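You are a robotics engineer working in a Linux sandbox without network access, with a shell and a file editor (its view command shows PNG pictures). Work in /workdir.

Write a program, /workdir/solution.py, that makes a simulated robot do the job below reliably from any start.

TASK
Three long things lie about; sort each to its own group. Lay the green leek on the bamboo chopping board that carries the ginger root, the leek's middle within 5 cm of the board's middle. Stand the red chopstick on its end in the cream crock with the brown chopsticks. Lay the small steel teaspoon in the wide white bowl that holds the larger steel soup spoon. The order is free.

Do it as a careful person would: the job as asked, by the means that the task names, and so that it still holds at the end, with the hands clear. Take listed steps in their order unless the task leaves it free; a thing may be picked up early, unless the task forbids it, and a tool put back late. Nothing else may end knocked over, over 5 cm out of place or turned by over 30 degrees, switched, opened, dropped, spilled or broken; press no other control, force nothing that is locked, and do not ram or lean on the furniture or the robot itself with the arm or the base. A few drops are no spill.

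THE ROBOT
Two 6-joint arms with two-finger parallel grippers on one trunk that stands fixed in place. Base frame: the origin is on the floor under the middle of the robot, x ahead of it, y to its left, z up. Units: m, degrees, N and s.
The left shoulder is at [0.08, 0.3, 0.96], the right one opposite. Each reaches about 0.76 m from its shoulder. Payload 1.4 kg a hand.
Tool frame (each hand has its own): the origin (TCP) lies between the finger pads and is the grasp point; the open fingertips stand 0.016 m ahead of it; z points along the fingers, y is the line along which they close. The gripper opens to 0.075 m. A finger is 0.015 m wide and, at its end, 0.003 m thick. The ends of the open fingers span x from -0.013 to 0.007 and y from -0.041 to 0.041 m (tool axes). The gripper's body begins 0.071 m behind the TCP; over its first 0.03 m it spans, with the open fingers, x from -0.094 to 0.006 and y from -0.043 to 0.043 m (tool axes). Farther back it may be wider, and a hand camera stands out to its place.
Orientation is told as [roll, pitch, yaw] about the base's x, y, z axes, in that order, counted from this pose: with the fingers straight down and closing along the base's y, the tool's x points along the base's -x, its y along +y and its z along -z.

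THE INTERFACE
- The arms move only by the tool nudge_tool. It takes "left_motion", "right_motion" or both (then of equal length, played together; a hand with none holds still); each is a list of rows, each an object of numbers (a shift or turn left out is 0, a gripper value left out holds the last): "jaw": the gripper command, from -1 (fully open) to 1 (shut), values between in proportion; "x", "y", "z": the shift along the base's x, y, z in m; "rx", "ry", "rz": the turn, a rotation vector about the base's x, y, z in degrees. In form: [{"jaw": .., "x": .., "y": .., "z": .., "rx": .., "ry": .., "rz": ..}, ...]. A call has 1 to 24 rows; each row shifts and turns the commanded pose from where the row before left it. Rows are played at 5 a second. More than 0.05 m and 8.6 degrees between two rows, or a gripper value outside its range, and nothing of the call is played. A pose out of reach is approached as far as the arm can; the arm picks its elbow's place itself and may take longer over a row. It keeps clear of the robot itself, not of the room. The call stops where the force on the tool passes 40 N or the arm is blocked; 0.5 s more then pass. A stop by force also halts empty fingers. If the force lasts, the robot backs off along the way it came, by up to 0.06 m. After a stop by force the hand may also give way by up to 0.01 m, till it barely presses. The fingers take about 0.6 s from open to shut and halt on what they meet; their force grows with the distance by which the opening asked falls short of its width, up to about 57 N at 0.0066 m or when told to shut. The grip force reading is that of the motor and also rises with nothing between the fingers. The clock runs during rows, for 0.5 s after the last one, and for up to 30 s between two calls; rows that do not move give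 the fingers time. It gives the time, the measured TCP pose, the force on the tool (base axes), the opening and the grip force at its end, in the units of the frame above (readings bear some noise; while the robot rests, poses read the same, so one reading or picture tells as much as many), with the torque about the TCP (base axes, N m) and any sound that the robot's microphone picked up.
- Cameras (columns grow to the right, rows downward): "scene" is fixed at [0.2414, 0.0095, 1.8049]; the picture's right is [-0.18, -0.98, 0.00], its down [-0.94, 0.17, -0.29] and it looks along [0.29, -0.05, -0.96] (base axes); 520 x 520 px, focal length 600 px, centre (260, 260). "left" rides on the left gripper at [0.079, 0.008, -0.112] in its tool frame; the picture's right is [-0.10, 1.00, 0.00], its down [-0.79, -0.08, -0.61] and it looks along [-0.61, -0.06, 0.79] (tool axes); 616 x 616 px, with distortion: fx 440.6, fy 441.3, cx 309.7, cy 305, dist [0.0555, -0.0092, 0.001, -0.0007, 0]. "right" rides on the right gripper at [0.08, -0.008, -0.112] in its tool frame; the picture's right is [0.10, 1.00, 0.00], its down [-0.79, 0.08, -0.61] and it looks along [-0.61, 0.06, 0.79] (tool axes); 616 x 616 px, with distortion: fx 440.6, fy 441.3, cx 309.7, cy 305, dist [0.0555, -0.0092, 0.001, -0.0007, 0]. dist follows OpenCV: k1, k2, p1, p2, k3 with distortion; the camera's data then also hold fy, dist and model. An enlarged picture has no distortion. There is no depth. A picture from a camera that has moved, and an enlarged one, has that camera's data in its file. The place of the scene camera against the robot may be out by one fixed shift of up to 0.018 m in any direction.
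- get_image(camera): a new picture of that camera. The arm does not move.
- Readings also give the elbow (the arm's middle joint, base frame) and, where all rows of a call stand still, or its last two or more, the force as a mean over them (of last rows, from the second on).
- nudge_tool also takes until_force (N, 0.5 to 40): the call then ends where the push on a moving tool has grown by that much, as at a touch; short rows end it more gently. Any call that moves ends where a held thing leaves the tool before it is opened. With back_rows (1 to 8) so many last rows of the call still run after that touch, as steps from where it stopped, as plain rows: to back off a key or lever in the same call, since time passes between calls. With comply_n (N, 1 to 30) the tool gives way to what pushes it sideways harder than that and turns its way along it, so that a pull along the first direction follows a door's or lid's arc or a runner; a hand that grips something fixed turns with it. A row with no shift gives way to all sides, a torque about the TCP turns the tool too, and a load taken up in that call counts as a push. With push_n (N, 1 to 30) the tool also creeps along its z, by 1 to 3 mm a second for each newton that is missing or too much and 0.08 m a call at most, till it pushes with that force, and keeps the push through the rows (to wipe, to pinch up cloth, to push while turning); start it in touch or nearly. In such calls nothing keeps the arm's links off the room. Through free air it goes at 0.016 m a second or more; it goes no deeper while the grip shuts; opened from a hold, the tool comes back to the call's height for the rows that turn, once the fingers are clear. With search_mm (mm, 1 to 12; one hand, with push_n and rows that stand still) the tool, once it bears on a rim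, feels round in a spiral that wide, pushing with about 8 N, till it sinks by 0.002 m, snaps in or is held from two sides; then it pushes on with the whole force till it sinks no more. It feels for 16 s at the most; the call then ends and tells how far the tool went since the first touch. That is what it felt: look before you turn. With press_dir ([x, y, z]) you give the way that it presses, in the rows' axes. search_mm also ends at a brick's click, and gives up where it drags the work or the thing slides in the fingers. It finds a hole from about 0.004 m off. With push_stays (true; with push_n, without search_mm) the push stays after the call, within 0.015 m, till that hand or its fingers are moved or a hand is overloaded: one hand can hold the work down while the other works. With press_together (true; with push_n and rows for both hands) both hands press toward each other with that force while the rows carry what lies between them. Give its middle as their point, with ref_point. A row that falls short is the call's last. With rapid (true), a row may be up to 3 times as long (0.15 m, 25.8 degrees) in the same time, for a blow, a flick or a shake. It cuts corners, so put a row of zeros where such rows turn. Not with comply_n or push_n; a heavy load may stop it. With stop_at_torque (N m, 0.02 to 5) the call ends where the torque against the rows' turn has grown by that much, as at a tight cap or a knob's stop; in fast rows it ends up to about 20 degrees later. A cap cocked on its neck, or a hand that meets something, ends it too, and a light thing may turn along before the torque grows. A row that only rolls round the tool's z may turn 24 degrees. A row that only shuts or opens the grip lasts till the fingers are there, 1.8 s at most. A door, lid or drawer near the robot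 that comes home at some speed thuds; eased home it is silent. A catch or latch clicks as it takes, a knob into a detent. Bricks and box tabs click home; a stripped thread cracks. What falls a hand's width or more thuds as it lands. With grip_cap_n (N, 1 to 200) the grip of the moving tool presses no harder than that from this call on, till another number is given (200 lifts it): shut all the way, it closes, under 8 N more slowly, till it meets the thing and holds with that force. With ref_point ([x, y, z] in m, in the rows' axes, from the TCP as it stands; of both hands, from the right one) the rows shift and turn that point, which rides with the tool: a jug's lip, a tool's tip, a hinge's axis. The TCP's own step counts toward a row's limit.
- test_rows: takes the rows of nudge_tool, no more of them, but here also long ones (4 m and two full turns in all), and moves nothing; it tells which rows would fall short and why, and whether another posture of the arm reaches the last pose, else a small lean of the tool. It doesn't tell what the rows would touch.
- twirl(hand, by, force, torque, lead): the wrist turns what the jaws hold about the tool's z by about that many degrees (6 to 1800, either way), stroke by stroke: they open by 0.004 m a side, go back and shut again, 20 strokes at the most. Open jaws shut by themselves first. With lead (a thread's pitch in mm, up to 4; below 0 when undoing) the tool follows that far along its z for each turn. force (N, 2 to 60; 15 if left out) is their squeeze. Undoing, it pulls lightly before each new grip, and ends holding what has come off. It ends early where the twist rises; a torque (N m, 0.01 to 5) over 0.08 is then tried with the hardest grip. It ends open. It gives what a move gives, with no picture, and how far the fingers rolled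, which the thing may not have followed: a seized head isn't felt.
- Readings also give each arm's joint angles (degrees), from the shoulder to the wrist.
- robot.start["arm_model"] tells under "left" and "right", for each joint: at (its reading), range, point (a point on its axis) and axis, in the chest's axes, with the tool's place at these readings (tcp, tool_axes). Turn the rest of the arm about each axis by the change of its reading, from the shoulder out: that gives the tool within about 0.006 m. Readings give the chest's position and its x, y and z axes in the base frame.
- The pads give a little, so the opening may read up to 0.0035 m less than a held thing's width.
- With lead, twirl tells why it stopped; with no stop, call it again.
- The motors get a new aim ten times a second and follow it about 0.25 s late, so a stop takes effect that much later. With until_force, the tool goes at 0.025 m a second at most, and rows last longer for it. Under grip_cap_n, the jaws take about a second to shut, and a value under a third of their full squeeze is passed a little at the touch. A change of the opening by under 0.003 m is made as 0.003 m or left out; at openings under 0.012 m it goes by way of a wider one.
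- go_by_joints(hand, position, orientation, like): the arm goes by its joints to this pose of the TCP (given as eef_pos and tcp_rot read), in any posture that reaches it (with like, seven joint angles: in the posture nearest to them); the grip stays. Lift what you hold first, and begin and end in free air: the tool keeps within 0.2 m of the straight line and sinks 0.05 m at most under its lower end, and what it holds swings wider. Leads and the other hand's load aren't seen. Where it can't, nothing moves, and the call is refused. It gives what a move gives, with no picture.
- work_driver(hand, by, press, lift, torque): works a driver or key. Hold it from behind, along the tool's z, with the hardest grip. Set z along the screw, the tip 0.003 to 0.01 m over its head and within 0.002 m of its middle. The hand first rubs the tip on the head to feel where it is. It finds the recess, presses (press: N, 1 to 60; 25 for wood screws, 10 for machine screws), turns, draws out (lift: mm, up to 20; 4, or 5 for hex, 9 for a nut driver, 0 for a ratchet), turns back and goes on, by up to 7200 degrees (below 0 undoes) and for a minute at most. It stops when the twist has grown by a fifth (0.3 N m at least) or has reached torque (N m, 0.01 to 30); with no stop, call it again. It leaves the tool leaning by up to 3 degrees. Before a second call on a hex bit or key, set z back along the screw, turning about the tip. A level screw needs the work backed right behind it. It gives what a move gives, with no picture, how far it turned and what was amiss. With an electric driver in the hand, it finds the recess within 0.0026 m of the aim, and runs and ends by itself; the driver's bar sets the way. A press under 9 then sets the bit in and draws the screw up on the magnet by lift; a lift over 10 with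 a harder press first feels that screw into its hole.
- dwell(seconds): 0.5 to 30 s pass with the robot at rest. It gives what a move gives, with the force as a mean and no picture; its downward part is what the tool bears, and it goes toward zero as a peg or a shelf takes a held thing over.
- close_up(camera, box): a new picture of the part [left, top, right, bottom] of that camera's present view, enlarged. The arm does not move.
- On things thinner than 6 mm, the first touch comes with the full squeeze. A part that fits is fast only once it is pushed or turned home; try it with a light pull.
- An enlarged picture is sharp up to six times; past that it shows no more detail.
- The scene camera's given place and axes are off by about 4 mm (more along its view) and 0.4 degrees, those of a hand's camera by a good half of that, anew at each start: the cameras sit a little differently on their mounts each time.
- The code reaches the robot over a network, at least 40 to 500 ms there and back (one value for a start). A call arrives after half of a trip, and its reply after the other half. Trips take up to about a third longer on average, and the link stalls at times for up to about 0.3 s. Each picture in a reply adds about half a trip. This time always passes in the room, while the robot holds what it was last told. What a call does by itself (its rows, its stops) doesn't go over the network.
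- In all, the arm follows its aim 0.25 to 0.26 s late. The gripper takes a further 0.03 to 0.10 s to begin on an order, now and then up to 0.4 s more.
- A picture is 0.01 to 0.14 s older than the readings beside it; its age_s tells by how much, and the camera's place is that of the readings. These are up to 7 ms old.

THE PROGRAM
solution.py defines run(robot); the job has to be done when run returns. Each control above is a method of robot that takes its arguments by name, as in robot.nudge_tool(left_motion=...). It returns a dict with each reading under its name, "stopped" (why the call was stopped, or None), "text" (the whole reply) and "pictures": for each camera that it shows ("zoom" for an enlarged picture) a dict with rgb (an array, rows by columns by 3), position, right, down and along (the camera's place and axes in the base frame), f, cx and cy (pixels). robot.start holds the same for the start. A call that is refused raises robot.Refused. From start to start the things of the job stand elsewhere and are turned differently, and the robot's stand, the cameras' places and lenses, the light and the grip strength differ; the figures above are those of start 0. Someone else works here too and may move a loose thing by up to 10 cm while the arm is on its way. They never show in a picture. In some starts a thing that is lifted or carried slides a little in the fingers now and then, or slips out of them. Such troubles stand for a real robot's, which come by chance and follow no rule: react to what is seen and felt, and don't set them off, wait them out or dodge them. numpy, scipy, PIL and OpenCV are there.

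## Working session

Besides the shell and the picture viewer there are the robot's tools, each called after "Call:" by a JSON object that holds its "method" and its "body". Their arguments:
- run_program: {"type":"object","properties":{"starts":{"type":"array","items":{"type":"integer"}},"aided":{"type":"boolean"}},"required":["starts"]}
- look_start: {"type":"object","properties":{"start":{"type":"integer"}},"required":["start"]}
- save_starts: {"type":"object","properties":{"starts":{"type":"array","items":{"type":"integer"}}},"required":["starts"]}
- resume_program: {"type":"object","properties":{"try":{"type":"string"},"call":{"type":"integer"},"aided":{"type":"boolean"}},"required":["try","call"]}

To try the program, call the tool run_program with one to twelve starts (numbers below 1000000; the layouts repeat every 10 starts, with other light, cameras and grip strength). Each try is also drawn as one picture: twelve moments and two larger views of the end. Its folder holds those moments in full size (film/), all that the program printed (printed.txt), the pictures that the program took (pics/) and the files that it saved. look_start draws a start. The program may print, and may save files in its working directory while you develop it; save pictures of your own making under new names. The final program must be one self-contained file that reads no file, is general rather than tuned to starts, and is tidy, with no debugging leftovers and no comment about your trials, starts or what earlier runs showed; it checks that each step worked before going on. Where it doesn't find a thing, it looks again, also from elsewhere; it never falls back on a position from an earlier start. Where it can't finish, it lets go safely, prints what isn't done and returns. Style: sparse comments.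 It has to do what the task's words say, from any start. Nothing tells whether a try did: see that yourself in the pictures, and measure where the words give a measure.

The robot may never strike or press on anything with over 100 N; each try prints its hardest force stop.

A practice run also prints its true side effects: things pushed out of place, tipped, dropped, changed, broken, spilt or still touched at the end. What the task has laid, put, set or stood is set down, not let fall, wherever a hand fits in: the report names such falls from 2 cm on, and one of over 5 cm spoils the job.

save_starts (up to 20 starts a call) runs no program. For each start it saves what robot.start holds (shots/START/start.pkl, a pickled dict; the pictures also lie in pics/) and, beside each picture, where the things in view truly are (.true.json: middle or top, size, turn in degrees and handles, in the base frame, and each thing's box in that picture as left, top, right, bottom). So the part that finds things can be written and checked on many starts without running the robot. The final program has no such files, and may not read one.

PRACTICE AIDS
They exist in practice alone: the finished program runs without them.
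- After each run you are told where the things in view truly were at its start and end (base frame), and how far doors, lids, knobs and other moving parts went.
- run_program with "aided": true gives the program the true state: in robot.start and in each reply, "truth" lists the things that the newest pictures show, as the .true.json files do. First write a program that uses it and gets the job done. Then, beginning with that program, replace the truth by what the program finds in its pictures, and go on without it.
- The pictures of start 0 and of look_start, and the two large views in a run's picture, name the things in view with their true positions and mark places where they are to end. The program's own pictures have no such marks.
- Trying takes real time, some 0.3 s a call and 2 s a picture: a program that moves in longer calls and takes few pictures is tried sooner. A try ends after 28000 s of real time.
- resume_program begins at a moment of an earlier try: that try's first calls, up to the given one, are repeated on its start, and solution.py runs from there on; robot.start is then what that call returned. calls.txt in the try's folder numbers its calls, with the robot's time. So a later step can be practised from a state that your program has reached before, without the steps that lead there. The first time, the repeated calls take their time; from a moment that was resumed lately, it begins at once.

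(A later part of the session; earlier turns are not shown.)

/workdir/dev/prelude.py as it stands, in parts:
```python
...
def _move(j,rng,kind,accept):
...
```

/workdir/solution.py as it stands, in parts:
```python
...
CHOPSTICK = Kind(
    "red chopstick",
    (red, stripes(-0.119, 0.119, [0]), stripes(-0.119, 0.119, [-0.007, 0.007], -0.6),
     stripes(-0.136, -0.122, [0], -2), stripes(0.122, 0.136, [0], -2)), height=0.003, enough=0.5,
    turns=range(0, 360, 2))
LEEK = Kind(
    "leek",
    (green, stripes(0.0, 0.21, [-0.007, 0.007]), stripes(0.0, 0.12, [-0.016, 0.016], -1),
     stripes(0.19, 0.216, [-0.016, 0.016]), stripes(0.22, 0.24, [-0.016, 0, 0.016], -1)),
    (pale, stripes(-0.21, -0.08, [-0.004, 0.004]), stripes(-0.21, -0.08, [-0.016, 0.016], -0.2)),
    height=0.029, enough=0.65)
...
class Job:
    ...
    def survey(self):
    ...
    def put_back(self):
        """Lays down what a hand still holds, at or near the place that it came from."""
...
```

```bash
cd /workdir/dev && sed -n 260,530p p6_job.py; cat prelude.py harness.py build.sh dev.sh pre.sh
```

```text
                tools = shift(x, y) @ arm.taken_from
                merit = arm.merit(self.room(arm), raised(tools, 0.008, 0.05), arm.balls(), least=-0.02)
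                merit = merit - 0.15 * np.hypot(x, y) - (self.supported((tools @ arm.hold)[:, :3, 3]) < 0.02)
                tool = tools[merit.argmax()] if np.isfinite(merit).any() else arm.taken_from
                arm.hover(shift(z=0.05) @ tool, self.room(arm))
                self.set_down(arm, tool)

    # ------------------------------------------------------------ drawing a thing out from under another

    def drawing_goals(self, kind, wanted):
        """Places on the counter, best first, where an arm can lift a thing with one of the grips wanted for it."""
        along, across, swing = options(span(-0.2, 0.2, 0.02), span(-0.06, 0.06, 0.03), np.radians([-40, 0, 40]))
        goals = lying(*self.at[kind][:2, 3], kind.height, heading_of(self.at[kind])) @ lying(along, across, 0, swing)
        margin = self.supported(goals[:, :3, 3])
        effort = 0.02 * np.abs(along) + 0.1 * np.abs(across) + 0.01 * np.abs(swing) - 0.15 * np.minimum(margin, 0.085)
        free = (margin > 0.05) & (self.room(self.arms[0], kind).gap(goals, thing_balls(kind)) > 0.012)
        score = np.full(len(goals), -np.inf)
        for arm, (G, merit) in wanted.items():
            rated = self.rate_lifting(arm, kind, goals[free], G) + merit
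            score[free] = np.maximum(score[free], rated.max(1, initial=-np.inf))
        return goals[best_first(score - effort, 40)]

    def plan_drawing(self, kind, wanted):
        start, balls = self.at[kind], thing_balls(kind)
        G, awkward = grips(kind, span(*HANDLING[kind].stem, 0.014), [0, 180], range(-24, 41, 8), range(-32, 33, 8))
        taking = {arm: self.rate_grips(arm, kind, start @ G) - awkward - 0.1 * np.abs(G[:, 0, 3]) for arm in self.arms}
        for goal, lift in itertools.product(self.drawing_goals(kind, wanted), (0.003, 0.07)):
            way = nudged(start, np.linspace(0, 1, 12)[:, None] * step_between(start, goal))
            way = np.vstack([raised(start, *span(0.003, lift, 0.008)), shift(z=lift) @ way])
            plans = []
            for arm in self.arms:
                room, k = self.room(arm, kind), best_first(taking[arm], 60)
                gaps = room.gap(way, balls)
                if k and gaps.min() > min(0.002, gaps[0] - MM):
                    merit = arm.merit(room, way[:, None] @ G[k], hand_balls(0.008), least=-0.002)
                    merit = merit + taking[arm][k] + self.rate_grips(arm, kind, goal @ G[k])
                    plans += [(merit[i], arm, G[k[i]], goal, lift) for i in best_first(merit, 1)]
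            if plans:
                return max(plans, key=lambda plan: plan[0])[1:]
        raise Trouble(f"no way to take the {kind.name}")

    def draw(self, kind, wanted):
        arm, grip, goal, lift = self.plan_drawing(kind, wanted)
        self.pick(arm, kind, grip)
        tool = goal @ grip
        arm.line(shift(z=lift) @ arm.pose, 0.01, free=False)
        arm.way_back = None
        arm.line(shift(z=lift) @ tool, 0.012, free=False)
        arm.way_back = backed(tool, HANDLING[kind].hover)
        arm.touch(shift(z=-0.004) @ tool)
        arm.open(HANDLING[kind].opening)

    # ------------------------------------------------------------ the teaspoon

    def bowl_places(self):
        """Poses in which the teaspoon all but touches the bowl, with a free way down to them, and their merit."""
        offsets = span(-0.048, 0.048, 0.008)
        heading, pitch, x, y = options(np.radians(range(0, 360, 10)), np.radians(range(0, 33, 8)), offsets, offsets)
        poses = shift(x, y) @ turn(2, heading) @ turn(1, pitch)
        points = apply(poses, SHAPES[TEASPOON][0])
        out = norm(points[..., :2])
        rise = (np.interp(out + 0.004, *np.array(BOWL_WALL).T) + 0.003 - points[..., 2]).max(1)
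        inside = (out.max(1) < 0.086) & (rise < -0.015)
        poses, rise = self.at[BOWL] @ shift(z=rise[inside]) @ poses[inside], rise[inside]
        spoon = Room([thing_balls(SOUP_SPOON, self.at[SOUP_SPOON])] if SOUP_SPOON in self.at else [])
        gap = spoon.gap(raised(poses, *span(0, 0.07, 0.01)), thing_balls(TEASPOON)[::2]).min(0)
        score = np.where(gap > 0.004, np.minimum(gap, 0.014) - 0.7 * rise, -np.inf)
        roll, k = options(np.radians([-14, 0, 14]), best_first(score, 300))
        k = k.astype(int)
        return poses[k] @ turn(0, roll), score[k] - 0.02 * roll ** 2

    def plan_bowl(self, arm, hold, places):
        poses, score = places
        tools = raised(poses @ inverse(hold), 0, OVER_BOWL, 0.025)
        merit = arm.merit(self.room(arm, TEASPOON), tools, hand_balls(0.022)) + score
        return max(zip(merit, poses), key=lambda plan: plan[0], default=(-np.inf, None))

    def plan_teaspoon(self):
        places = self.bowl_places()
        G, awkward = grips(TEASPOON, [-0.008, -0.022], [0, 180], range(-12, 37, 12), range(-18, 19, 9))
        plans = []
        for arm in self.arms:
            merit = self.rate_lifting(arm, TEASPOON, self.at[TEASPOON][None], G)[0] - awkward
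            for flipped in G[:, 0, 0] < 0, G[:, 0, 0] > 0:
                for k in best_first(np.where(flipped, merit, -np.inf), 3):
                    plans.append((merit[k] + self.plan_bowl(arm, squared(inverse(G[k])), places)[0], arm, G[k]))
        return [plan for plan in plans if np.isfinite(plan[0])]

    def lay_in_bowl(self, arm):
        goal, = choose([self.plan_bowl(arm, arm.hold, self.bowl_places())], "no room for the teaspoon in the bowl")
        tool = goal @ inverse(arm.hold)
        arm.hover(shift(z=OVER_BOWL) @ tool, self.room(arm))
        self.check(BOWL, arm.look(self.ground))
        self.set_down(arm, tool)

    def sees_second_spoon(self, view):
        """Whether the bowl shows more dark, narrow shapes than the soup spoon makes."""
        if BOWL not in self.at or SOUP_SPOON not in self.at:
            return False
        sheet = Sheet(view, self.at[BOWL], (0.2, 0.2))
        steel = cv2.morphologyEx(blur(sheet.grey(), 0.7), cv2.MORPH_BLACKHAT, disc(5)) > 0.2
        soup = Room([thing_balls(SOUP_SPOON, self.at[SOUP_SPOON])])
        apart = soup.gap(shift(*np.moveaxis(sheet.points, -1, 0)), np.zeros((1, 4))) > 0.008
        inside = norm(sheet.points - self.at[BOWL][:3, 3]) < 0.087
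        return bool(sheet.seen[inside].all() and (steel & apart & inside).sum() > 120)

    def sort_teaspoon(self):
        self.need(TEASPOON, BOWL)
        plans = self.plan_teaspoon()
        if not plans:
            G, awkward = grips(TEASPOON, [-0.015], [0, 180], [0, 12], [0])
            return self.draw(TEASPOON, {arm: (G, -awkward) for arm in self.arms})
        arm, grip = choose(plans, "no way to take the teaspoon to the bowl")
        self.pick(arm, TEASPOON, grip)
        self.lift(arm, HANDLING[TEASPOON].hover)
        self.deliver(arm, BOWL, self.lay_in_bowl)

    # ------------------------------------------------------------ the chopstick

    def plan_crock(self, arm, hold):
        """The best pose for the chopstick in the crock: its foot and its lean go to the arm's side."""
        crock = self.at[CROCK][:2, 3]
        swing, lean = options(np.radians([-20, -10, 0, 10]) * -arm.sign, np.radians([-6, 0, 4, 8]))
        foot = lying(*crock, COUNTER + 0.015, bearing(arm.base, crock) + swing) @ shift(-0.012)
        poses = foot @ turn(1, -math.pi / 2 - lean) @ shift(0.12)
        room = self.room(arm, CHOPSTICK, BROWN_STICKS)
        merit = arm.merit(room, raised(poses @ inverse(hold), 0, OVER_CROCK), hand_balls(0.02), least=0.008)
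        merit = merit + 0.04 * lean - 0.005 * np.abs(swing)
        return merit.max(), poses[merit.argmax()]

    def standing_grips(self, arm):
        """Grips near either end of the chopstick with which the arm can stand it in the crock, and their merit."""
        G, awkward = grips(CHOPSTICK, [0.065, 0.08], [0], range(0, 25, 8), range(-16, 17, 8))
        merit = np.array([self.plan_crock(arm, squared(inverse(g)))[0] for g in G]) - awkward
        G, merit = G[np.isfinite(merit)], merit[np.isfinite(merit)]
        return np.vstack([G, turn(2, math.pi) @ G]), np.r_[merit, merit]

    def post_watcher(self, watcher):
        """Brings the free hand's camera to where it sees the crock from the side, and takes a picture."""
        heading, distance, z = options(np.radians([40, 50, 60]) * -watcher.sign, [0.29, 0.33], [1.04, 1.08])
        posts = lying(*self.at[CROCK][:2, 3], z, heading) @ shift(-distance) @ upright(0, 0, 0, tilt=40)
        merit = watcher.merit(self.room(watcher), posts[None], hand_balls(WIDEST)) + 0.002 * np.abs(heading)
        post, = choose(zip(merit, posts), "no place to watch the crock from")
        if norm(post[:3, 3] - watcher.pose[:3, 3]) > 0.02:
            watcher.open(WIDEST)
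            watcher.travel(post, self.room(watcher))
        return watcher.look(self.ground)

    def stand_in_crock(self, arm):
        watcher = self.other(arm)
        self.check(CROCK, self.post_watcher(watcher))
        complaint = "no way to stand the red chopstick in the crock"
        goal, = choose([self.plan_crock(arm, arm.hold)], complaint)
        back = 0.07 * (arm.base[:2] - goal[:2, 3]) / norm(arm.base[:2] - goal[:2, 3])
        short = shift(*back, OVER_CROCK) @ goal @ inverse(arm.hold)
        arm.hover(short, self.room(arm))
        for _ in range(2):
            view = watcher.look(self.ground)
            self.check(CROCK, view)
            end = CHOPSTICK_END.find(view, arm.pose @ arm.hold @ shift(-0.12) @ turn(0, math.pi / 2), (0.3, 0.3))
            if end is not None:
                arm.hold = squared(inverse(arm.pose) @ end @ shift(0.12))
            goal, = choose([self.plan_crock(arm, arm.hold)], complaint)
            arm.way_back = shift(z=OVER_CROCK) @ goal @ inverse(arm.hold)
            arm.line(arm.way_back, 0.015, within=0.003)
        self.set_down(arm, goal @ inverse(arm.hold))
        arm.withdraw()
        arm.line(short)
        self.stood = self.sees_standing(watcher.look(self.ground))

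    def sees_standing(self, view):
        crock = self.at[CROCK][:2, 3]
        plane = lying(*crock, CROCK.height + 0.08, bearing(view.pose[:2, 3], crock)) @ turn(1, math.pi / 2)
        return CHOPSTICK_END.find(view, plane, (0.2, 0.24)) is not None

    def sort_chopstick(self):
        self.need(CROCK)
        for watcher in self.arms:
            if CHOPSTICK not in self.at:
                self.stood = self.sees_standing(self.post_watcher(watcher))
                self.park()
                if self.stood:
                    return
        self.need(CHOPSTICK)
        standing = {arm: self.standing_grips(arm) for arm in self.arms}
        plans = []
        for arm, (G, merit) in standing.items():
            rated = self.rate_lifting(arm, CHOPSTICK, self.at[CHOPSTICK][None], G)[0] + merit
            plans += [(rated[k], arm, G[k]) for k in best_first(rated, 1)]
        if not plans:
            return self.draw(CHOPSTICK, standing)
        arm, grip = choose(plans, "no way to take the red chopstick")
        # From here on the held end is the chopstick's +x end.
        end = turn(2, math.pi * (grip[0, 3] < 0))
        self.at[CHOPSTICK], grip = self.at[CHOPSTICK] @ end, end @ grip
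        self.post_watcher(self.other(arm))
        self.pick(arm, CHOPSTICK, grip)
        self.lift(arm, 0.04)
        self.deliver(arm, CROCK, self.stand_in_crock)

    # ------------------------------------------------------------ the leek

    def plan_board(self, arm, hold, leek):
        offsets = [-0.012, 0, 0.012]
        end, swing, roll, x, y = options([0, math.pi], np.radians(range(-20, 21, 10)), np.radians(range(-28, 29, 7)),
                                         offsets, offsets)
        poses = self.at[BOARD] @ lying(x, y, HANDLING[LEEK].lie, end + swing) @ turn(0, roll)
        tools = poses @ inverse(hold)
        balls = np.vstack([hand_balls(0.04), thing_balls(LEEK, hold)[::3]])
        merit = arm.merit(self.room(arm, LEEK, BOARD), raised(tools, 0.002, OVER_BOARD + 0.02), balls)
        turning = 1 - poses[:, :3, 0] @ leek[:3, 0]
        merit = merit - 0.3 * np.hypot(x, y) - 0.01 * np.abs(swing) - 0.005 * turning - 0.05 * roll ** 2
        return merit.max(), poses[merit.argmax()]

    def lay_on_board(self, arm):
        goal, = choose([self.plan_board(arm, arm.hold, arm.pose @ arm.hold)], "no room for the leek on the board")
        tool = goal @ inverse(arm.hold)
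        arm.hover(shift(z=OVER_BOARD) @ tool, self.room(arm))
        self.check(BOARD, self.glance())
        self.set_down(arm, tool, press=0.002)
        arm.way_back, self.laid = backed(tool, OVER_BOARD + 0.02), True

    def sort_leek(self):
        self.need(LEEK, BOARD)
        leek = self.at[LEEK]
        G, awkward = grips(LEEK, span(*HANDLING[LEEK].stem, 0.015), [0, 180], range(-20, 31, 10), range(-30, 31, 5))
        plans = []
        for arm in self.arms:
            merit = self.rate_grips(arm, LEEK, leek @ G) - awkward - 0.1 * np.abs(G[:, 0, 3])
            plans += [(merit[k] + self.plan_board(arm, squared(inverse(G[k])), leek)[0], arm, G[k])
                      for k in best_first(merit, 4)]
        arm, grip = choose(plans, "no way to take the leek to the board")
        self.laid = False
        self.pick(arm, LEEK, grip)
        toward = self.at[BOARD][:2, 3] - leek[:2, 3]
        self.lift(arm, LEEK.height + OVER_BOARD - leek[2, 3], toward * min(1, 0.025 / norm(toward)))
        self.deliver(arm, BOARD, self.lay_on_board)

    # ------------------------------------------------------------ the whole

    def undone(self):
        laid = self.laid and {LEEK, BOARD} <= set(self.at) and norm((self.at[LEEK] - self.at[BOARD])[:2, 3]) < 0.035
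        stood = self.stood and CHOPSTICK not in self.at
        tasks = {"the teaspoon is not in the bowl": (self.sort_teaspoon, self.in_bowl),
                 "the red chopstick does not stand in the crock": (self.sort_chopstick, stood),
                 "the leek does not lie in the middle of the board": (self.sort_leek, laid)}
        return {words: task for words, (task, done) in tasks.items() if not done}


def run(robot):
    job = Job(robot)
    tries = collections.Counter()
    for _ in range(ROUNDS):
        try:
            job.put_back()
            job.survey()
            waiting = {words: task for words, task in job.undone().items() if tries[words] < TRIES}
            if not waiting:
                break
            job.get_bearings()
            words = min(waiting, key=lambda w: tries[w] // (TRIES // 2))
            tries[words] += 1
            waiting[words]()
        except (Trouble, robot.Refused) as trouble:
            print(trouble)
    for words in job.undone():
        print("Not done:", words)

# ======== development prelude: leaves a thing in an awkward place, then the job runs
_job_run=_run
def _run(robot):
    global Job
    j=Job(robot); j.survey(); j.get_bearings()
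    rng=np.random.default_rng(int(1e7*abs(robot.start['pictures']['scene']['position'][0])))
    _PRELUDE(j,rng); j.park(); _LOG.append('PRELUDE OVER')
    j.doubted={}; cls=Job; Job=lambda robot: j
    _job_run(robot)
def _move(j,rng,kind,accept):
    base=j.at[kind]; room=j.room(j.arms[0],kind)
    for _ in range(4000):
        r,a,t=rng.uniform(0.04,0.1),rng.uniform(0,6.283),rng.uniform(-0.25,0.25)
        P=shift(r*math.cos(a),r*math.sin(a))@base@turn(2,t)
        if not accept(P) or room.gap(P[None],thing_balls(kind))[0]<0.006 or j.supported([P[:3,3]])[0]<0.04: continue
        j.drawing_goals=lambda k,w:[P]
        try: j.plan_drawing(kind,None)
        except Trouble: continue
        _print('prelude: %s to'%kind.name,_dth(P),'from the bowl',np.round((P[:2,3]-j.at[BOWL][:2,3])*1e3))
        try: j.draw(kind,None)
        except Trouble as e: _print('prelude:',e); j.put_back()
        break
    del j.drawing_goals
def _spoon(j,rng): _move(j,rng,TEASPOON,lambda P: norm(P[:2,3]-j.at[BOWL][:2,3])<0.1)


# ======== development harness
import pickle as _pk, time as _tm, traceback as _tb
_LOG=[]; _VIEWS=[]; _LAST={}
def _desc(T):
    e=Rotation.from_matrix((T@DOWN)[:3,:3]).as_euler('ZYX',degrees=True); return '(%.1f %.1f %.1f) h%.0f t%.0f l%.0f'%(*(T[:3,3]*1e3),e[0],-e[1],e[2])
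def _dth(T):
    e=Rotation.from_matrix(T[:3,:3]).as_euler('ZYX',degrees=True); return '(%.1f %.1f %.1f) h%.1f p%.1f r%.0f'%(*(T[:3,3]*1e3),*e)
class _Rob:
    def __init__(s,r): s._r=r; s.start=r.start; s.Refused=r.Refused; s.n=0
    def __getattr__(s,name):
        def f(**k):
            s.n+=1; r=getattr(s._r,name)(**k)
            if name=='nudge_tool':
                h='left' if 'left_motion' in k else 'right'; rows=k[h+'_motion']
                d=np.sum([[w.get(a,0) for a in 'xyz'] for w in rows],0)*1e3
                extra=[l for l in r['text'].split('\n') if not l.startswith(('time','left_','right_','chest')) and 'joints allow' not in l]
                _LOG.append('  #%d t%.0f %s n%d d(%.0f %.0f %.0f)%s -> (%.1f %.1f %.1f) F%s w%.1f g%.0f %s'%(s.n,r['time'],h[0],len(rows),*d,' jaw%.2f'%rows[0]['jaw'] if 'jaw' in rows[0] else '',*(np.array(r[h+'_eef_pos'])*1e3),np.round(r[h+'_wrist_force']).astype(int).tolist(),r[h+'_grip_width']*1e3,r[h+'_gripper_force'],'!! '+' | '.join(extra) if extra else ''))
            elif name=='get_image':
                tr=[]
                for t in r.get('truth',[]):
                    if t['name'] in('leek','teaspoon','bamboo chopstick','noodle bowl','soup spoon','bamboo chopping board','ginger root','crock','small rice bowl') and 'centre' in t and t.get('tilt')!=78:
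                        x='%s %s y%s t%s'%(t['name'][-9:],[round(v*1e3) for v in t['centre']],t.get('yaw'),t.get('tilt'))
                        if _LAST.get(t['name'])!=x: tr.append(x)
                        _LAST[t['name']]=x
                _LOG.append('  #%d pic %s %s'%(s.n,k['camera'],'TRUE '+'; '.join(tr) if tr else ''))
            return r
        return f
def _wrap(cls,name,after=None):
    old=getattr(cls,name)
    def new(self,*a,**k):
        if after is None: _LOG.append('%s %s'%(name,' '.join(getattr(x,'side',None) or getattr(x,'name','') for x in a if not isinstance(x,np.ndarray))))
        r=old(self,*a,**k)
        if after: after(self,r,*a,**k)
        return r
    setattr(cls,name,new)
def _fit(self,r,view,plane,size=None):
    _LOG.append('    fit %s%s %.2f%s %s'%(self.name,'' if size else ' near',r[1],'' if r[1]>self.enough else ' FAIL',_dth(r[0]) if size and self is not CHOPSTICK_END else 'd'+_dth(inverse(plane)@r[0])))
def _pack(v): return dict(rgb=np.clip(v.rgb,0,255).astype(np.uint8),pose=v.pose,K=v.K,dist=v.dist,open=v.open)
def _look(self,v,ground):
    _LOG.append('    look %s fixes%d %s%s'%(self.side,len(self.fixes),_desc(self.pose),' load '+_dth(self.pose@self.hold) if self.load else ''))
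    _VIEWS.append((self.robot.n,self.side,_pack(v),self.pose,self.load and self.load.name,self.hold,self.width))
def _glance(self,v):
    for a in self.arms:
        if a.load: _LOG.append('    load '+_dth(a.pose@a.hold))
    _VIEWS.append((self.robot.n,'glance',_pack(v),{getattr(k,'name',k):p for k,p in self.at.items()}))
def _note(self,r,v):
    if v.rgb.shape[0]>1000 and len([x for x in _VIEWS if x[1]=='scene'])<1:
        _VIEWS.append((self.robot.n,'scene',_pack(v),{getattr(k,'name',k):p for k,p in self.at.items()}))
    _LOG.append('    in_bowl %s'%self.in_bowl)
def _pick(self,r,arm,kind,grip): _LOG.append('    hold %s'%_dth(DOWN@arm.hold))
def _line(self,r,goal,*a,**k): _LOG[-1]+=' miss(%.1f %.1f %.1f)'%tuple((self.pose[:3,3]-goal[:3,3])*1e3)
def _down(self,r,arm,tool,**k): _LOG.append('    released at %s'%_dth(arm.pose@arm.hold))
_wrap(Kind,'fit',_fit); _wrap(Arm,'look',_look); _wrap(Job,'note',_note); _wrap(Job,'pick',_pick); _wrap(Job,'glance',_glance); _wrap(Arm,'line',_line); _wrap(Arm,'travel',_line); _wrap(Job,'set_down',_down)
for _n in('survey','pick','lift','set_down','lay_in_bowl','stand_in_crock','lay_on_board','sort_teaspoon','sort_chopstick','draw','need','sort_leek','post_watcher'): _wrap(Job,_n)
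_run=run; _print=print
def print(*a): _LOG.append('PRINT '+' '.join(map(str,a))); _print(*a)
def run(robot):
    try: _run(_Rob(robot))
    except Exception: _LOG.append(_tb.format_exc()); _print(_tb.format_exc()[-400:])
    open('log.txt','w').write('\n'.join(_LOG)+'\n'); _pk.dump(_VIEWS,open('views.pkl','wb'))
cd /workdir/dev; cat p[0-9]_*.py > sol.py
cd /workdir/dev; sh build.sh; cat sol.py harness.py > ../solution.py; awk 'length>120' sol.py; cd ..; python -B -c "import solution"
cd /workdir/dev; sh dev.sh; cat prelude.py >> ../solution.py; echo "_PRELUDE=$1" >> ../solution.py; cd ..; python -B -c "import solution"
```

```bash
cd /workdir/dev && cat tmoved2.py fake.py | head -120
```

```text
from fake import *
from tmoved import sample
import multiprocessing as mp
class Got(Exception): pass
def plan(j,kind):
    def pick(arm,kind,g): raise Got(arm,g)
    j.pick=pick; j.post_watcher=lambda w:None; info={}
    def pd(k,w):
        r=Job.plan_drawing(j,k,w); info['goal']=r[2]; info['lift']=r[3]; return r
    j.plan_drawing=pd; out=''
    for n in range(2):
        info.clear(); t=time.time()
        try: {TEASPOON:j.sort_teaspoon,CHOPSTICK:j.sort_chopstick,LEEK:j.sort_leek}[kind]()
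        except Trouble as e: return out+'NONE '+str(e)
        except Got as e:
            arm,g=e.args; P=j.at[kind]
            out+='%s %s al%.0f gap%.0f%s %.0fs '%('DRAW' if info else 'direct',arm.side[0],g[0,3]*1e3,j.room(arm,kind).gap(P@g,hand_balls(HANDLING[kind].opening))*1e3,desc(P@g).split(']')[1].replace('head ','h').replace('tilt ','t').replace('lean ','l'),time.time()-t)
            if not info: return out
            d=inverse(P)@info['goal']; out+='by(%.0f %.0f %.0f) lift%.0f | '%(*d[:2,3]*1e3,math.degrees(heading_of(d)),info['lift']*1e3); j.at[kind]=info['goal']
    return out
def one(a):
    name,s,k=a; kind={'T':TEASPOON,'C':CHOPSTICK,'L':LEEK}[name]; j=job_for(s); rng=np.random.default_rng(abs(s*100+k))
    if kind is not TEASPOON: j.at.pop(TEASPOON)
    if kind is LEEK: j.at.pop(CHOPSTICK)
    if k>=0: j.at[kind]=sample(j,kind,rng,j.at[kind])
    P=j.at[kind]; rel=P[:2,3]-j.at[BOWL][:2,3]
    return name,s,k,'rel(%.0f %.0f) h%.0f x%.2f'%(*rel*1e3,math.degrees(heading_of(P)),P[0,3]),plan(j,kind)
if __name__=='__main__':
    with mp.Pool(2) as p:
        p.map(int,[]); 
        for r in p.imap(one,eval(sys.argv[1])): print(*r,flush=True)
# kinematic stand-in for offline planning checks
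import pickle,time,sys,p0_base
import sol
from sol import *
p0_base.View=View
np.set_printoptions(precision=3,suppress=True,linewidth=200)
D=pickle.load(open('cache.pkl','rb'))
class R: pass
def job_for(s):
    v,T,H,st=D[s]; r=R(); r.start=pickle.load(open(f'../shots/{s}/start.pkl','rb')); j=Job(r)
    for a in j.arms: a.read=a.home
    try: at=pickle.load(open(f'/tmp/at{s}.pkl','rb')); K={getattr(k,'name',k):k for k in SHAPES}; j.at={K[n]:p for n,p in at.items()}
    except FileNotFoundError:
        t=time.time(); j.note(v); print('note %.1fs'%(time.time()-t)); pickle.dump({getattr(k,'name',k):p for k,p in j.at.items()},open(f'/tmp/at{s}.pkl','wb'))
    e=j.at[BOARD][0,3]-0.17+(0.036 if s%10==4 else 0)
    j.arms[0].counter=[np.array([x,y,0.8]) for x in(e,0.8) for y in(-0.4,0.3)]
    return j
def desc(T):
    e=Rotation.from_matrix((T@DOWN)[:3,:3]).as_euler('ZYX',degrees=True); return f'{T[:3,3]} head {e[0]:.0f} tilt {-e[1]:.0f} lean {e[2]:.0f}'
def dth(T):
    e=Rotation.from_matrix((T)[:3,:3]).as_euler('ZYX',degrees=True); return f'{T[:3,3]} head {e[0]:.0f} pitch {e[1]:.0f} roll {e[2]:.0f}'
if __name__=='__main__':
  for s in map(int,sys.argv[1:]):
    j=job_for(s); print('start',s,len(j.at),'spoon',dth(j.at[TEASPOON]),'bowl',j.at[BOWL][:2,3])
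    t=time.time(); arm,g=j.plan_teaspoon(); hold=squared(inverse(g)); m,goal=j.plan_bowl(arm,hold,j.bowl_places()); tool=goal@inverse(hold)
    print('  spoon',arm.side,desc(j.at[TEASPOON]@g),'gap %.3f'%j.room(arm,TEASPOON).gap(j.at[TEASPOON]@g,hand_balls(0.024)),'| goal',dth(inverse(j.at[BOWL])@goal),'| tool',desc(tool),'gap %.3f'%j.room(arm).gap(tool,hand_balls(0.02)),'%.1fs'%(time.time()-t))
    j.at.pop(TEASPOON); t=time.time()
    standing={a:j.standing_grips(a) for a in j.arms}; arm,g,goal,lift=j.plan_drawing(standing)
    print('  draw',arm.side,desc(j.at[CHOPSTICK]@g),'to',dth(goal),lift,[len(x[0]) for x in standing.values()],'%.1fs'%(time.time()-t))
    for a,end in itertools.product(j.arms,(0,math.pi)):
        st=goal@turn(2,end); r=j.rate_standing(a,st[None],standing[a])[0]
        for k in best_first(r,1):
            g=standing[a][0][k]; hold=squared(inverse(g)); m,c=j.plan_crock(a,hold); tool=c@inverse(hold)
            print('  stand',a.side,'%.3f'%r[k],desc(st@g),'| crock',tool[:3,3],tool[:3,2],'gap %.3f'%j.room(a,BROWN_STICKS).gap(tool,hand_balls(0.02)),np.degrees(a.joints(tool)).round())
    j.at.pop(CHOPSTICK)
    def pick(arm,kind,g):
        hold=squared(inverse(g)); goal=j.plan_board(arm,hold,j.at[LEEK])[1]
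        print('  leek',arm.side,desc(j.at[LEEK]@g),np.degrees(arm.joints(j.at[LEEK]@g)).round(),'|',desc(goal@inverse(hold)),goal[:2,3]-j.at[BOARD][:2,3],'%.1fs'%(time.time()-t)); raise Trouble
    j.pick=pick; t=time.time()
    try: j.sort_leek()
    except Trouble as e: print(e,end='')
```

```bash
cd /workdir/dev && sh build.sh; timeout 560 python tmoved2.py "[('C',s,k) for s in range(10) for k in range(4)]+[('L',s,k) for s in range(10) for k in range(3)]"
```

```text
C 0 0 rel(65 136) h1 x0.54 DRAW l al-103 gap25 h6 t15 l-17 2s by(-0 0 -40) lift3 | direct r al65 gap29 h141 t-0 l0 1s 
C 0 1 rel(76 170) h1 x0.55 DRAW r al-32 gap30 h1 t16 l0 2s by(-120 0 0) lift3 | direct r al78 gap19 h-0 t8 l8 1s 
C 0 2 rel(38 185) h7 x0.51 DRAW r al-4 gap30 h7 t16 l0 2s by(-80 0 -0) lift3 | direct r al63 gap28 h5 t8 l8 1s 
C 0 3 rel(38 241) h0 x0.51 DRAW r al-20 gap-1 h-6 t15 l25 1s by(-100 -30 -0) lift3 | direct r al63 gap24 h-1 t8 l8 1s 
C 1 0 rel(0 161) h174 x0.43 DRAW l al2 gap29 h-5 t8 l-8 3s by(60 -0 -0) lift3 | direct l al78 gap29 h-5 t8 l-8 1s 
C 1 1 rel(141 225) h-168 x0.57 DRAW l al88 gap23 h12 t16 l-0 2s by(200 -0 -0) lift3 | direct l al78 gap29 h12 t8 l0 1s 
C 1 2 rel(32 186) h-170 x0.46 DRAW l al2 gap29 h11 t8 l-8 2s by(80 -0 -0) lift3 | direct l al65 gap28 h10 t0 l-8 1s 
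C 1 3 rel(131 140) h169 x0.56 DRAW r al74 gap21 h-11 t16 l-0 3s by(180 -0 -0) lift3 | direct r al78 gap20 h-11 t8 l0 1s 
C 2 0 rel(35 143) h-13 x0.51 direct r al75 gap1 h-18 t15 l17 1s 
C 2 1 rel(-21 188) h-0 x0.46 direct r al60 gap29 h-3 t16 l8 1s 
C 2 2 rel(24 131) h-11 x0.50 direct r al74 gap2 h-11 t24 l0 1s 
C 2 3 rel(-21 218) h-14 x0.46 direct r al63 gap23 h-16 t8 l16 1s 
C 3 0 rel(-0 184) h-3 x0.48 direct r al60 gap22 h-8 t15 l17 1s 
C 3 1 rel(22 129) h7 x0.50 DRAW l al-3 gap24 h11 t7 l-24 3s by(-80 0 0) lift3 | direct l al80 gap29 h-173 t-0 l0 1s 
C 3 2 rel(51 131) h14 x0.53 DRAW l al-3 gap23 h18 t7 l-24 3s by(-100 0 0) lift3 | direct l al80 gap21 h-166 t-0 l0 1s 
C 3 3 rel(97 161) h-11 x0.58 DRAW r al-35 gap22 h-15 t24 l9 2s by(-160 0 -0) lift3 | direct r al63 gap22 h-12 t8 l8 1s 
C 4 0 rel(37 176) h-166 x0.45 DRAW r al5 gap24 h16 t16 l-8 3s by(80 0 -0) lift3 | direct l al65 gap29 h-166 t-0 l0 1s 
C 4 1 rel(-2 209) h179 x0.41 DRAW r al2 gap16 h-2 t8 l8 2s by(40 -0 -0) lift3 | direct r al78 gap12 h-1 t8 l0 1s 
C 4 2 rel(73 160) h176 x0.49 DRAW r al46 gap22 h-4 t16 l0 2s by(120 0 -0) lift3 | direct r al78 gap13 h-4 t8 l0 1s 
C 4 3 rel(6 147) h175 x0.42 DRAW r al2 gap18 h-4 t8 l-8 2s by(60 0 0) lift3 | direct r al78 gap13 h-4 t8 l-8 0s 
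C 5 0 rel(10 225) h10 x0.43 DRAW r al-42 gap16 h10 t0 l8 2s by(-40 0 -0) lift3 | direct l al80 gap28 h-170 t0 l-8 1s 
C 5 1 rel(9 135) h-2 x0.43 direct r al63 gap10 h-2 t8 l0 0s 
C 5 2 rel(5 212) h-12 x0.43 DRAW r al26 gap28 h-13 t8 l8 1s by(-60 0 -0) lift3 | direct r al78 gap23 h-12 t8 l0 0s 
C 5 3 rel(2 188) h-3 x0.43 DRAW r al-0 gap29 h-3 t-0 l0 2s by(-60 0 0) lift3 | direct r al65 gap29 h-3 t-0 l0 1s 
C 6 0 rel(74 118) h13 x0.50 DRAW l al-6 gap19 h20 t15 l-25 2s by(-100 30 0) lift3 | direct l al80 gap21 h-167 t-0 l0 0s 
C 6 1 rel(-23 221) h-1 x0.40 direct r al78 gap15 h-2 t8 l8 1s 
C 6 2 rel(-20 200) h3 x0.40 direct r al63 gap18 h2 t8 l8 1s 
C 6 3 rel(8 203) h-7 x0.43 DRAW r al-0 gap28 h-7 t0 l8 2s by(-60 -0 0) lift3 | direct r al78 gap30 h-7 t8 l0 1s 
C 7 0 rel(64 168) h-4 x0.49 DRAW r al-4 gap27 h-4 t16 l0 3s by(-120 -0 -0) lift3 | direct r al65 gap29 h-4 t0 l-0 1s 
C 7 1 rel(-3 200) h-5 x0.42 direct r al63 gap16 h-5 t8 l0 1s 
C 7 2 rel(-14 185) h-12 x0.41 direct r al78 gap20 h-13 t8 l8 0s 
C 7 3 rel(84 146) h1 x0.51 DRAW r al-19 gap24 h3 t16 l-8 3s by(-120 0 -0) lift3 | direct r al78 gap21 h2 t8 l-8 0s 
C 8 0 rel(17 167) h-0 x0.43 DRAW l al-0 gap27 h-0 t-0 l-8 3s by(-60 0 -0) lift3 | direct r al78 gap24 h-0 t8 l0 1s 
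C 8 1 rel(14 201) h12 x0.42 DRAW l al-0 gap25 h12 t-0 l0 2s by(-40 0 -0) lift3 | direct l al80 gap28 h-168 t0 l-8 1s 
C 8 2 rel(42 140) h-8 x0.45 direct r al63 gap1 h-11 t8 l16 1s 
C 8 3 rel(2 207) h-3 x0.41 direct l al76 gap20 h-3 t16 l-0 1s 
C 9 0 rel(115 222) h12 x0.60 DRAW r al-89 gap29 h10 t16 l8 1s by(-160 0 -0) lift3 | direct l al80 gap29 h-168 t0 l0 1s 
C 9 1 rel(-2 164) h-9 x0.48 DRAW r al-2 gap20 h-9 t8 l0 2s by(-60 0 0) lift3 | direct r al63 gap19 h-9 t8 l0 1s 
C 9 2 rel(79 139) h-10 x0.56 DRAW l al-66 gap25 h-5 t32 l-9 2s by(-0 -0 -40) lift3 | direct r al65 gap28 h130 t0 l-8 1s 
C 9 3 rel(58 167) h3 x0.54 DRAW r al-32 gap23 h3 t16 l0 2s by(-120 0 -0) lift3 | direct r al63 gap22 h3 t8 l0 1s 
L 0 0 rel(176 272) h-104 x0.65 direct l al-15 gap9 h76 t0 l-30 0s 
L 0 1 rel(205 338) h-100 x0.68 direct l al0 gap26 h80 t0 l-30 0s 
L 0 2 rel(200 303) h-100 x0.67 direct l al-15 gap24 h80 t-0 l-30 0s 
L 1 0 rel(195 287) h-95 x0.62 direct l al0 gap23 h85 t0 l-20 0s 
L 1 1 rel(167 281) h-97 x0.59 direct l al-17 gap4 h-100 t10 l15 0s 
L 1 2 rel(182 294) h-101 x0.61 direct l al0 gap13 h79 t0 l-15 0s 
L 2 0 rel(176 337) h-89 x0.65 direct l al0 gap6 h91 t0 l-25 0s 
L 2 1 rel(171 329) h-91 x0.65 direct l al0 gap3 h89 t0 l-25 0s 
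L 2 2 rel(178 297) h-98 x0.66 direct l al-15 gap9 h82 t0 l-30 0s 
L 3 0 rel(163 287) h-99 x0.65 direct l al3 gap0 h85 t9 l-25 0s 
L 3 1 rel(159 270) h-101 x0.64 direct l al0 gap-0 h79 t0 l-25 0s 
L 3 2 rel(179 284) h-90 x0.66 direct l al-3 gap10 h86 t-9 l-25 0s 
L 4 0 rel(147 356) h-102 x0.56 direct l al-15 gap12 h78 t0 l-10 0s 
L 4 1 rel(151 273) h-90 x0.57 direct l al-2 gap15 h88 t-10 l-10 0s 
L 4 2 rel(143 310) h-98 x0.56 direct l al-15 gap9 h82 t-0 l-10 0s 
L 5 0 rel(205 335) h-103 x0.63 direct l al0 gap31 h77 t0 l-20 0s 
L 5 1 rel(165 269) h-102 x0.59 direct l al-17 gap2 h76 t-10 l-15 0s 
L 5 2 rel(166 279) h-98 x0.59 direct l al-17 gap2 h80 t-10 l-15 0s 
L 6 0 rel(167 307) h-91 x0.59 direct l al-2 gap-0 h87 t-10 l-10 0s 
L 6 1 rel(180 320) h-101 x0.60 direct l al-15 gap11 h79 t0 l-15 0s 
L 6 2 rel(190 310) h-102 x0.61 direct l al0 gap17 h78 t0 l-20 0s 
L 7 0 rel(196 325) h-100 x0.62 direct l al-2 gap25 h76 t-9 l-20 0s 
L 7 1 rel(168 307) h-87 x0.59 direct l al-17 gap1 h91 t-10 l-10 0s 
L 7 2 rel(187 336) h-95 x0.61 direct l al-17 gap20 h83 t-10 l-15 0s 
L 8 0 rel(168 283) h-96 x0.58 direct l al-17 gap3 h82 t-10 l-10 0s 
L 8 1 rel(157 288) h-91 x0.57 direct l al-1 gap-0 h88 t-10 l-5 0s 
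L 8 2 rel(174 278) h-96 x0.58 direct l al-17 gap7 h82 t-10 l-10 0s 
L 9 0 rel(184 345) h-100 x0.67 direct l al-15 gap12 h80 t-0 l-30 0s 
L 9 1 rel(168 323) h-96 x0.65 direct l al0 gap0 h84 t-0 l-25 0s 
L 9 2 rel(180 302) h-89 x0.66 direct l al-3 gap8 h87 t-9 l-25 0s 
```

```bash
cd /workdir/dev && cat >> prelude.py <<'EOF'
def _stick(j,rng): _move(j,rng,CHOPSTICK,lambda P: True)
def _both(j,rng):
    _stick(j,rng); j.put_back(); j.survey(); _move(j,rng,LEEK,lambda P: True); j.put_back()
EOF
sh pre.sh _both; tail -3 ../solution.py
```

```text
def _both(j,rng):
    _stick(j,rng); j.put_back(); j.survey(); _move(j,rng,LEEK,lambda P: True); j.put_back()
_PRELUDE=_both
```

Call:
{"method": "run_program", "body": {"starts": [40,43,44,47], "aided": true}}

```text
start 40: the program ran to its end; ended at 478 s after 231 calls; force stops 0; side effects: none; picture: runs/014_start40/film.png
truly, at the start (base frame, m): leek middle [0.611, 0.136, 0.829], turned -90.0 degrees; bamboo chopping board middle [0.504, 0.195, 0.809], turned -90.0 degrees; bamboo chopstick middle [0.545, -0.01, 0.803], turned 0.0 degrees; teaspoon middle [0.475, -0.069, 0.807], turned -155.0 degrees; noodle bowl middle [0.47, -0.22, 0.842], turned -90.0 degrees; ginger root middle [0.42, 0.32, 0.829], turned -90.0 degrees; soup spoon middle [0.446, -0.223, 0.889], turned -91.0 degrees; small rice bowl middle [0.677, 0.251, 0.828], turned -110.0 degrees; piece of raw pork middle [0.681, 0.252, 0.824]; top drawer middle [0.568, -0.272, 0.678], slid to 0.0 (shut 0.0, open 0.475); lettuce leaf middle [0.58, 0.533, 0.714], turned 138.0 degrees; tomato middle [0.656, -0.363, 0.826]; lettuce leaf middle [0.591, 0.542, 0.684], turned -43.0 degrees; kitchen scale tare button middle [0.678,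 -0.286, 0.819], slid to -0.0 (shut 0.0, open 0.002); lettuce leaf middle [0.614, 0.567, 0.714], turned -43.0 degrees; tomato middle [0.652, -0.462, 0.826]
truly, at the end (base frame, m): leek middle [0.64, 0.128, 0.811], turned -89.0 degrees; bamboo chopping board middle [0.504, 0.195, 0.809], turned -90.0 degrees; bamboo chopstick middle [0.681, -0.035, 0.928], turned 175.0 degrees; teaspoon middle [0.479, -0.193, 0.848], turned -98.0 degrees; noodle bowl middle [0.47, -0.22, 0.842], turned -90.0 degrees; ginger root middle [0.42, 0.32, 0.829], turned -90.0 degrees; soup spoon middle [0.446, -0.223, 0.889], turned -91.0 degrees; garlic bulb middle [0.635, -0.535, 0.826], turned -70.0 degrees
truly, parts that move: top drawer slides from 0 (shut) to 475 (open) mm: 0 at the start, 0 to 0 on the way, 0 at the end; kitchen scale tare button slides from 0 (shut) to 2 (open) mm: -0 at the start, -0 to -0 on the way, -0 at the end; oil jug lid turns from 0 (shut) to 85 (open) degrees: -0 at the start, -0 to -0 on the way, -0 at the end; salt jar lid turns from 0 (shut) to 85 (open) degrees: -0 at the start, -0 to -0 on the way, -0 at the end
prelude: red chopstick to (507.5 -19.4 803.0) h-169.4 p0.0 r0 from the bowl [ 33. 192.]
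prelude: leek to (659.9 131.9 829.3) h-98.5 p0.0 r0 from the bowl [186. 343.]
no way to take the leek to the board
no way to take the leek to the board
no way to take the leek to the board
no way to take the leek to the board
no way to take the leek to the board
no way to take the leek to the board
no way to take the leek to the board
no way to take the leek to the board
Not done: the leek does not lie in the middle of the board

start 43: the program ran to its end; ended at 501 s after 232 calls; force stops 0; side effects: none; picture: runs/014_start43/film.png
truly, at the start (base frame, m): leek middle [0.611, 0.186, 0.829], turned -90.0 degrees; bamboo chopping board middle [0.504, 0.245, 0.809], turned -90.0 degrees; bamboo chopstick middle [0.545, 0.04, 0.803], turned 0.0 degrees; crock top [0.72, 0.01, 0.81], turned -90.0 degrees; teaspoon middle [0.431, -0.021, 0.807], turned 23.0 degrees; noodle bowl middle [0.47, -0.17, 0.842], turned -90.0 degrees; ginger root middle [0.42, 0.37, 0.829], turned -90.0 degrees; scrap of leek skin middle [0.34, 0.223, 0.801], turned -85.0 degrees; soup spoon middle [0.446, -0.173, 0.889], turned -91.0 degrees; small rice bowl middle [0.677, 0.301, 0.828], turned -110.0 degrees; piece of raw pork middle [0.681, 0.302, 0.824]; top drawer middle [0.568, -0.222, 0.678], slid to 0.0 (shut 0.0, open 0.475); tomato middle [0.656, -0.313, 0.826]; lettuce leaf middle [0.58, 0.583, 0.714], turned 138.0 degrees; kitchen scale tare button middle [0.678, -0.236, 0.819], slid to -0.0 (shut 0.0, open 0.002); lettuce leaf middle [0.591, 0.592, 0.684], turned -43.0 degrees
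truly, at the end (base frame, m): leek middle [0.637, 0.226, 0.811], turned -92.0 degrees; bamboo chopping board middle [0.504, 0.246, 0.809], turned -90.0 degrees; bamboo chopstick middle [0.682, 0.007, 0.93], turned -164.0 degrees; crock top [0.72, 0.01, 0.81], turned -90.0 degrees; teaspoon middle [0.481, -0.195, 0.847], turned 112.0 degrees; noodle bowl middle [0.47, -0.17, 0.842], turned -90.0 degrees; ginger root middle [0.42, 0.37, 0.829], turned -90.0 degrees; soup spoon middle [0.446, -0.173, 0.889], turned -91.0 degrees
truly, parts that move: top drawer slides from 0 (shut) to 475 (open) mm: 0 at the start, 0 to 0 on the way, 0 at the end; kitchen scale tare button slides from 0 (shut) to 2 (open) mm: -0 at the start, -0 to -0 on the way, -0 at the end; salt jar lid turns from 0 (shut) to 85 (open) degrees: -0 at the start, -0 to -0 on the way, -0 at the end; second drawer slides from 0 (shut) to 475 (open) mm: 0 at the start, 0 to 0 on the way, 0 at the end
prelude: red chopstick to (456.5 61.7 803.0) h179.0 p0.0 r0 from the bowl [-13. 236.]
prelude: leek to (642.0 234.5 829.3) h-94.0 p0.0 r0 from the bowl [173. 409.]
no way to take the leek to the board
no way to take the leek to the board
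no way to take the leek to the board
no way to take the leek to the board
no way to take the leek to the board
no way to take the leek to the board
no way to take the leek to the board
no way to take the leek to the board
Not done: the leek does not lie in the middle of the board

start 44: the program ran to its end; ended at 546 s after 281 calls; force stops 0; side effects: none; picture: runs/014_start44/film.png
truly, at the start (base frame, m): leek middle [0.524, 0.078, 0.829], turned -91.0 degrees; bamboo chopping board middle [0.418, 0.139, 0.809], turned -91.0 degrees; bamboo chopstick middle [0.495, -0.06, 0.803], turned 0.0 degrees; crock top [0.67, -0.09, 0.81], turned -90.0 degrees; teaspoon middle [0.354, -0.123, 0.807], turned 12.0 degrees; noodle bowl middle [0.42, -0.27, 0.842], turned -90.0 degrees; ginger root middle [0.337, 0.265, 0.829], turned -91.0 degrees; soup spoon middle [0.396, -0.273, 0.889], turned -91.0 degrees; small rice bowl middle [0.627, 0.201, 0.828], turned -110.0 degrees; piece of raw pork middle [0.631, 0.202, 0.824]; lettuce leaf middle [0.53, 0.483, 0.714], turned 138.0 degrees; top drawer middle [0.518, -0.322, 0.678], slid to 0.0 (shut 0.0, open 0.475); lettuce leaf middle [0.541, 0.492, 0.684], turned -43.0 degrees; lettuce leaf middle [0.564, 0.517, 0.714], turned -43.0 degrees; lettuce leaf middle [0.604, 0.48, 0.698], turned 47.0 degrees; yellow draining basket middle [0.565, 0.517, 0.689], turned -43.0 degrees
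truly, at the end (base frame, m): leek middle [0.555, 0.036, 0.812], turned -100.0 degrees; bamboo chopping board middle [0.418, 0.139, 0.809], turned -91.0 degrees; bamboo chopstick middle [0.632, -0.101, 0.927], turned -163.0 degrees; crock top [0.67, -0.09, 0.81], turned -90.0 degrees; teaspoon middle [0.424, -0.241, 0.847], turned -86.0 degrees; noodle bowl middle [0.42, -0.27, 0.842], turned -90.0 degrees; soup spoon middle [0.396, -0.273, 0.889], turned -91.0 degrees; ginger root middle [0.337, 0.265, 0.829], turned -91.0 degrees; sponge middle [0.41, 0.825, 0.816]; garlic bulb middle [0.585, -0.585, 0.826], turned -70.0 degrees; tomato middle [0.602, -0.512, 0.826]; lettuce leaf middle [0.53, 0.483, 0.714], turned 138.0 degrees; lettuce leaf middle [0.525, 0.553, 0.698], turned 47.0 degrees; tomato middle [0.606, -0.413, 0.826]; lettuce leaf middle [0.564, 0.517, 0.714], turned -43.0 degrees; lettuce leaf middle [0.541, 0.492, 0.684], turned -43.0 degrees
truly, parts that move: top drawer slides from 0 (shut) to 475 (open) mm: 0 at the start, 0 to 0 on the way, 0 at the end; kitchen scale tare button slides from 0 (shut) to 2 (open) mm: -0 at the start, -0 to -0 on the way, -0 at the end
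prelude: red chopstick to (442.3 -82.0 803.0) h-175.2 p0.0 r0 from the bowl [ 24. 193.]
prelude: leek to (574.4 28.0 829.3) h-100.1 p0.0 r0 from the bowl [157. 303.]
no way to take the leek to the board
no way to take the leek to the board
no way to take the leek to the board
no way to take the leek to the board
no way to take the leek to the board
no way to take the leek to the board
no way to take the leek to the board
no way to take the leek to the board
Not done: the leek does not lie in the middle of the board

start 47: the program ran to its end; ended at 892 s after 483 calls; force stops 0; side effects: none; picture: runs/014_start47/film.png
truly, at the start (base frame, m): leek middle [0.561, 0.086, 0.829], turned -90.0 degrees; bamboo chopping board middle [0.454, 0.145, 0.809], turned -90.0 degrees; bamboo chopstick middle [0.495, -0.06, 0.803], turned 0.0 degrees; crock top [0.67, -0.09, 0.81], turned -90.0 degrees; teaspoon middle [0.401, -0.146, 0.807], turned 180.0 degrees; noodle bowl middle [0.42, -0.27, 0.842], turned -90.0 degrees; ginger root middle [0.37, 0.27, 0.829], turned -90.0 degrees; soup spoon middle [0.396, -0.273, 0.889], turned -91.0 degrees; small rice bowl middle [0.627, 0.201, 0.828], turned -110.0 degrees; piece of raw pork middle [0.631, 0.202, 0.824]; lettuce leaf middle [0.53, 0.483, 0.714], turned 138.0 degrees; top drawer middle [0.518, -0.322, 0.678], slid to 0.0 (shut 0.0, open 0.475); lettuce leaf middle [0.541, 0.492, 0.684], turned -43.0 degrees; lettuce leaf middle [0.564, 0.517, 0.714], turned -43.0 degrees; lettuce leaf middle [0.604, 0.48, 0.698], turned 47.0 degrees; yellow draining basket middle [0.565, 0.517, 0.689], turned -43.0 degrees
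truly, at the end (base frame, m): leek middle [0.591, 0.047, 0.818], turned -86.0 degrees; bamboo chopping board middle [0.454, 0.145, 0.809], turned -90.0 degrees; bamboo chopstick middle [0.454, -0.09, 0.803], turned 1.0 degrees; crock top [0.67, -0.09, 0.81], turned -90.0 degrees; teaspoon middle [0.434, -0.296, 0.847], turned 107.0 degrees; noodle bowl middle [0.42, -0.27, 0.842], turned -90.0 degrees; soup spoon middle [0.396, -0.273, 0.889], turned -91.0 degrees; ginger root middle [0.37, 0.27, 0.829], turned -90.0 degrees; garlic bulb middle [0.585, -0.585, 0.826], turned -70.0 degrees; tomato middle [0.602, -0.512, 0.826]; lettuce leaf middle [0.53, 0.483, 0.714], turned 138.0 degrees; lettuce leaf middle [0.525, 0.553, 0.698], turned 47.0 degrees; tomato middle [0.606, -0.413, 0.826]
truly, parts that move: top drawer slides from 0 (shut) to 475 (open) mm: 0 at the start, 0 to 0 on the way, 0 at the end; kitchen scale tare button slides from 0 (shut) to 2 (open) mm: -0 at the start, -0 to -0 on the way, -0 at the end
prelude: red chopstick to (459.9 -90.5 803.0) h-0.4 p0.0 r0 from the bowl [ 31. 188.]
prelude: leek to (605.3 34.8 829.3) h-87.4 p0.0 r0 from the bowl [176. 313.]
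no free way for the right arm
no free way for the right arm
no free way for the right arm
no free way for the right arm
no way to take the leek to the board
no way to take the leek to the board
no way to take the leek to the board
no way to take the leek to the board
no free way for the right arm
no free way for the right arm
no free way for the right arm
no free way for the right arm
no way to take the leek to the board
no way to take the leek to the board
no way to take the leek to the board
no way to take the leek to the board
Not done: the red chopstick does not stand in the crock
Not done: the leek does not lie in the middle of the board
```

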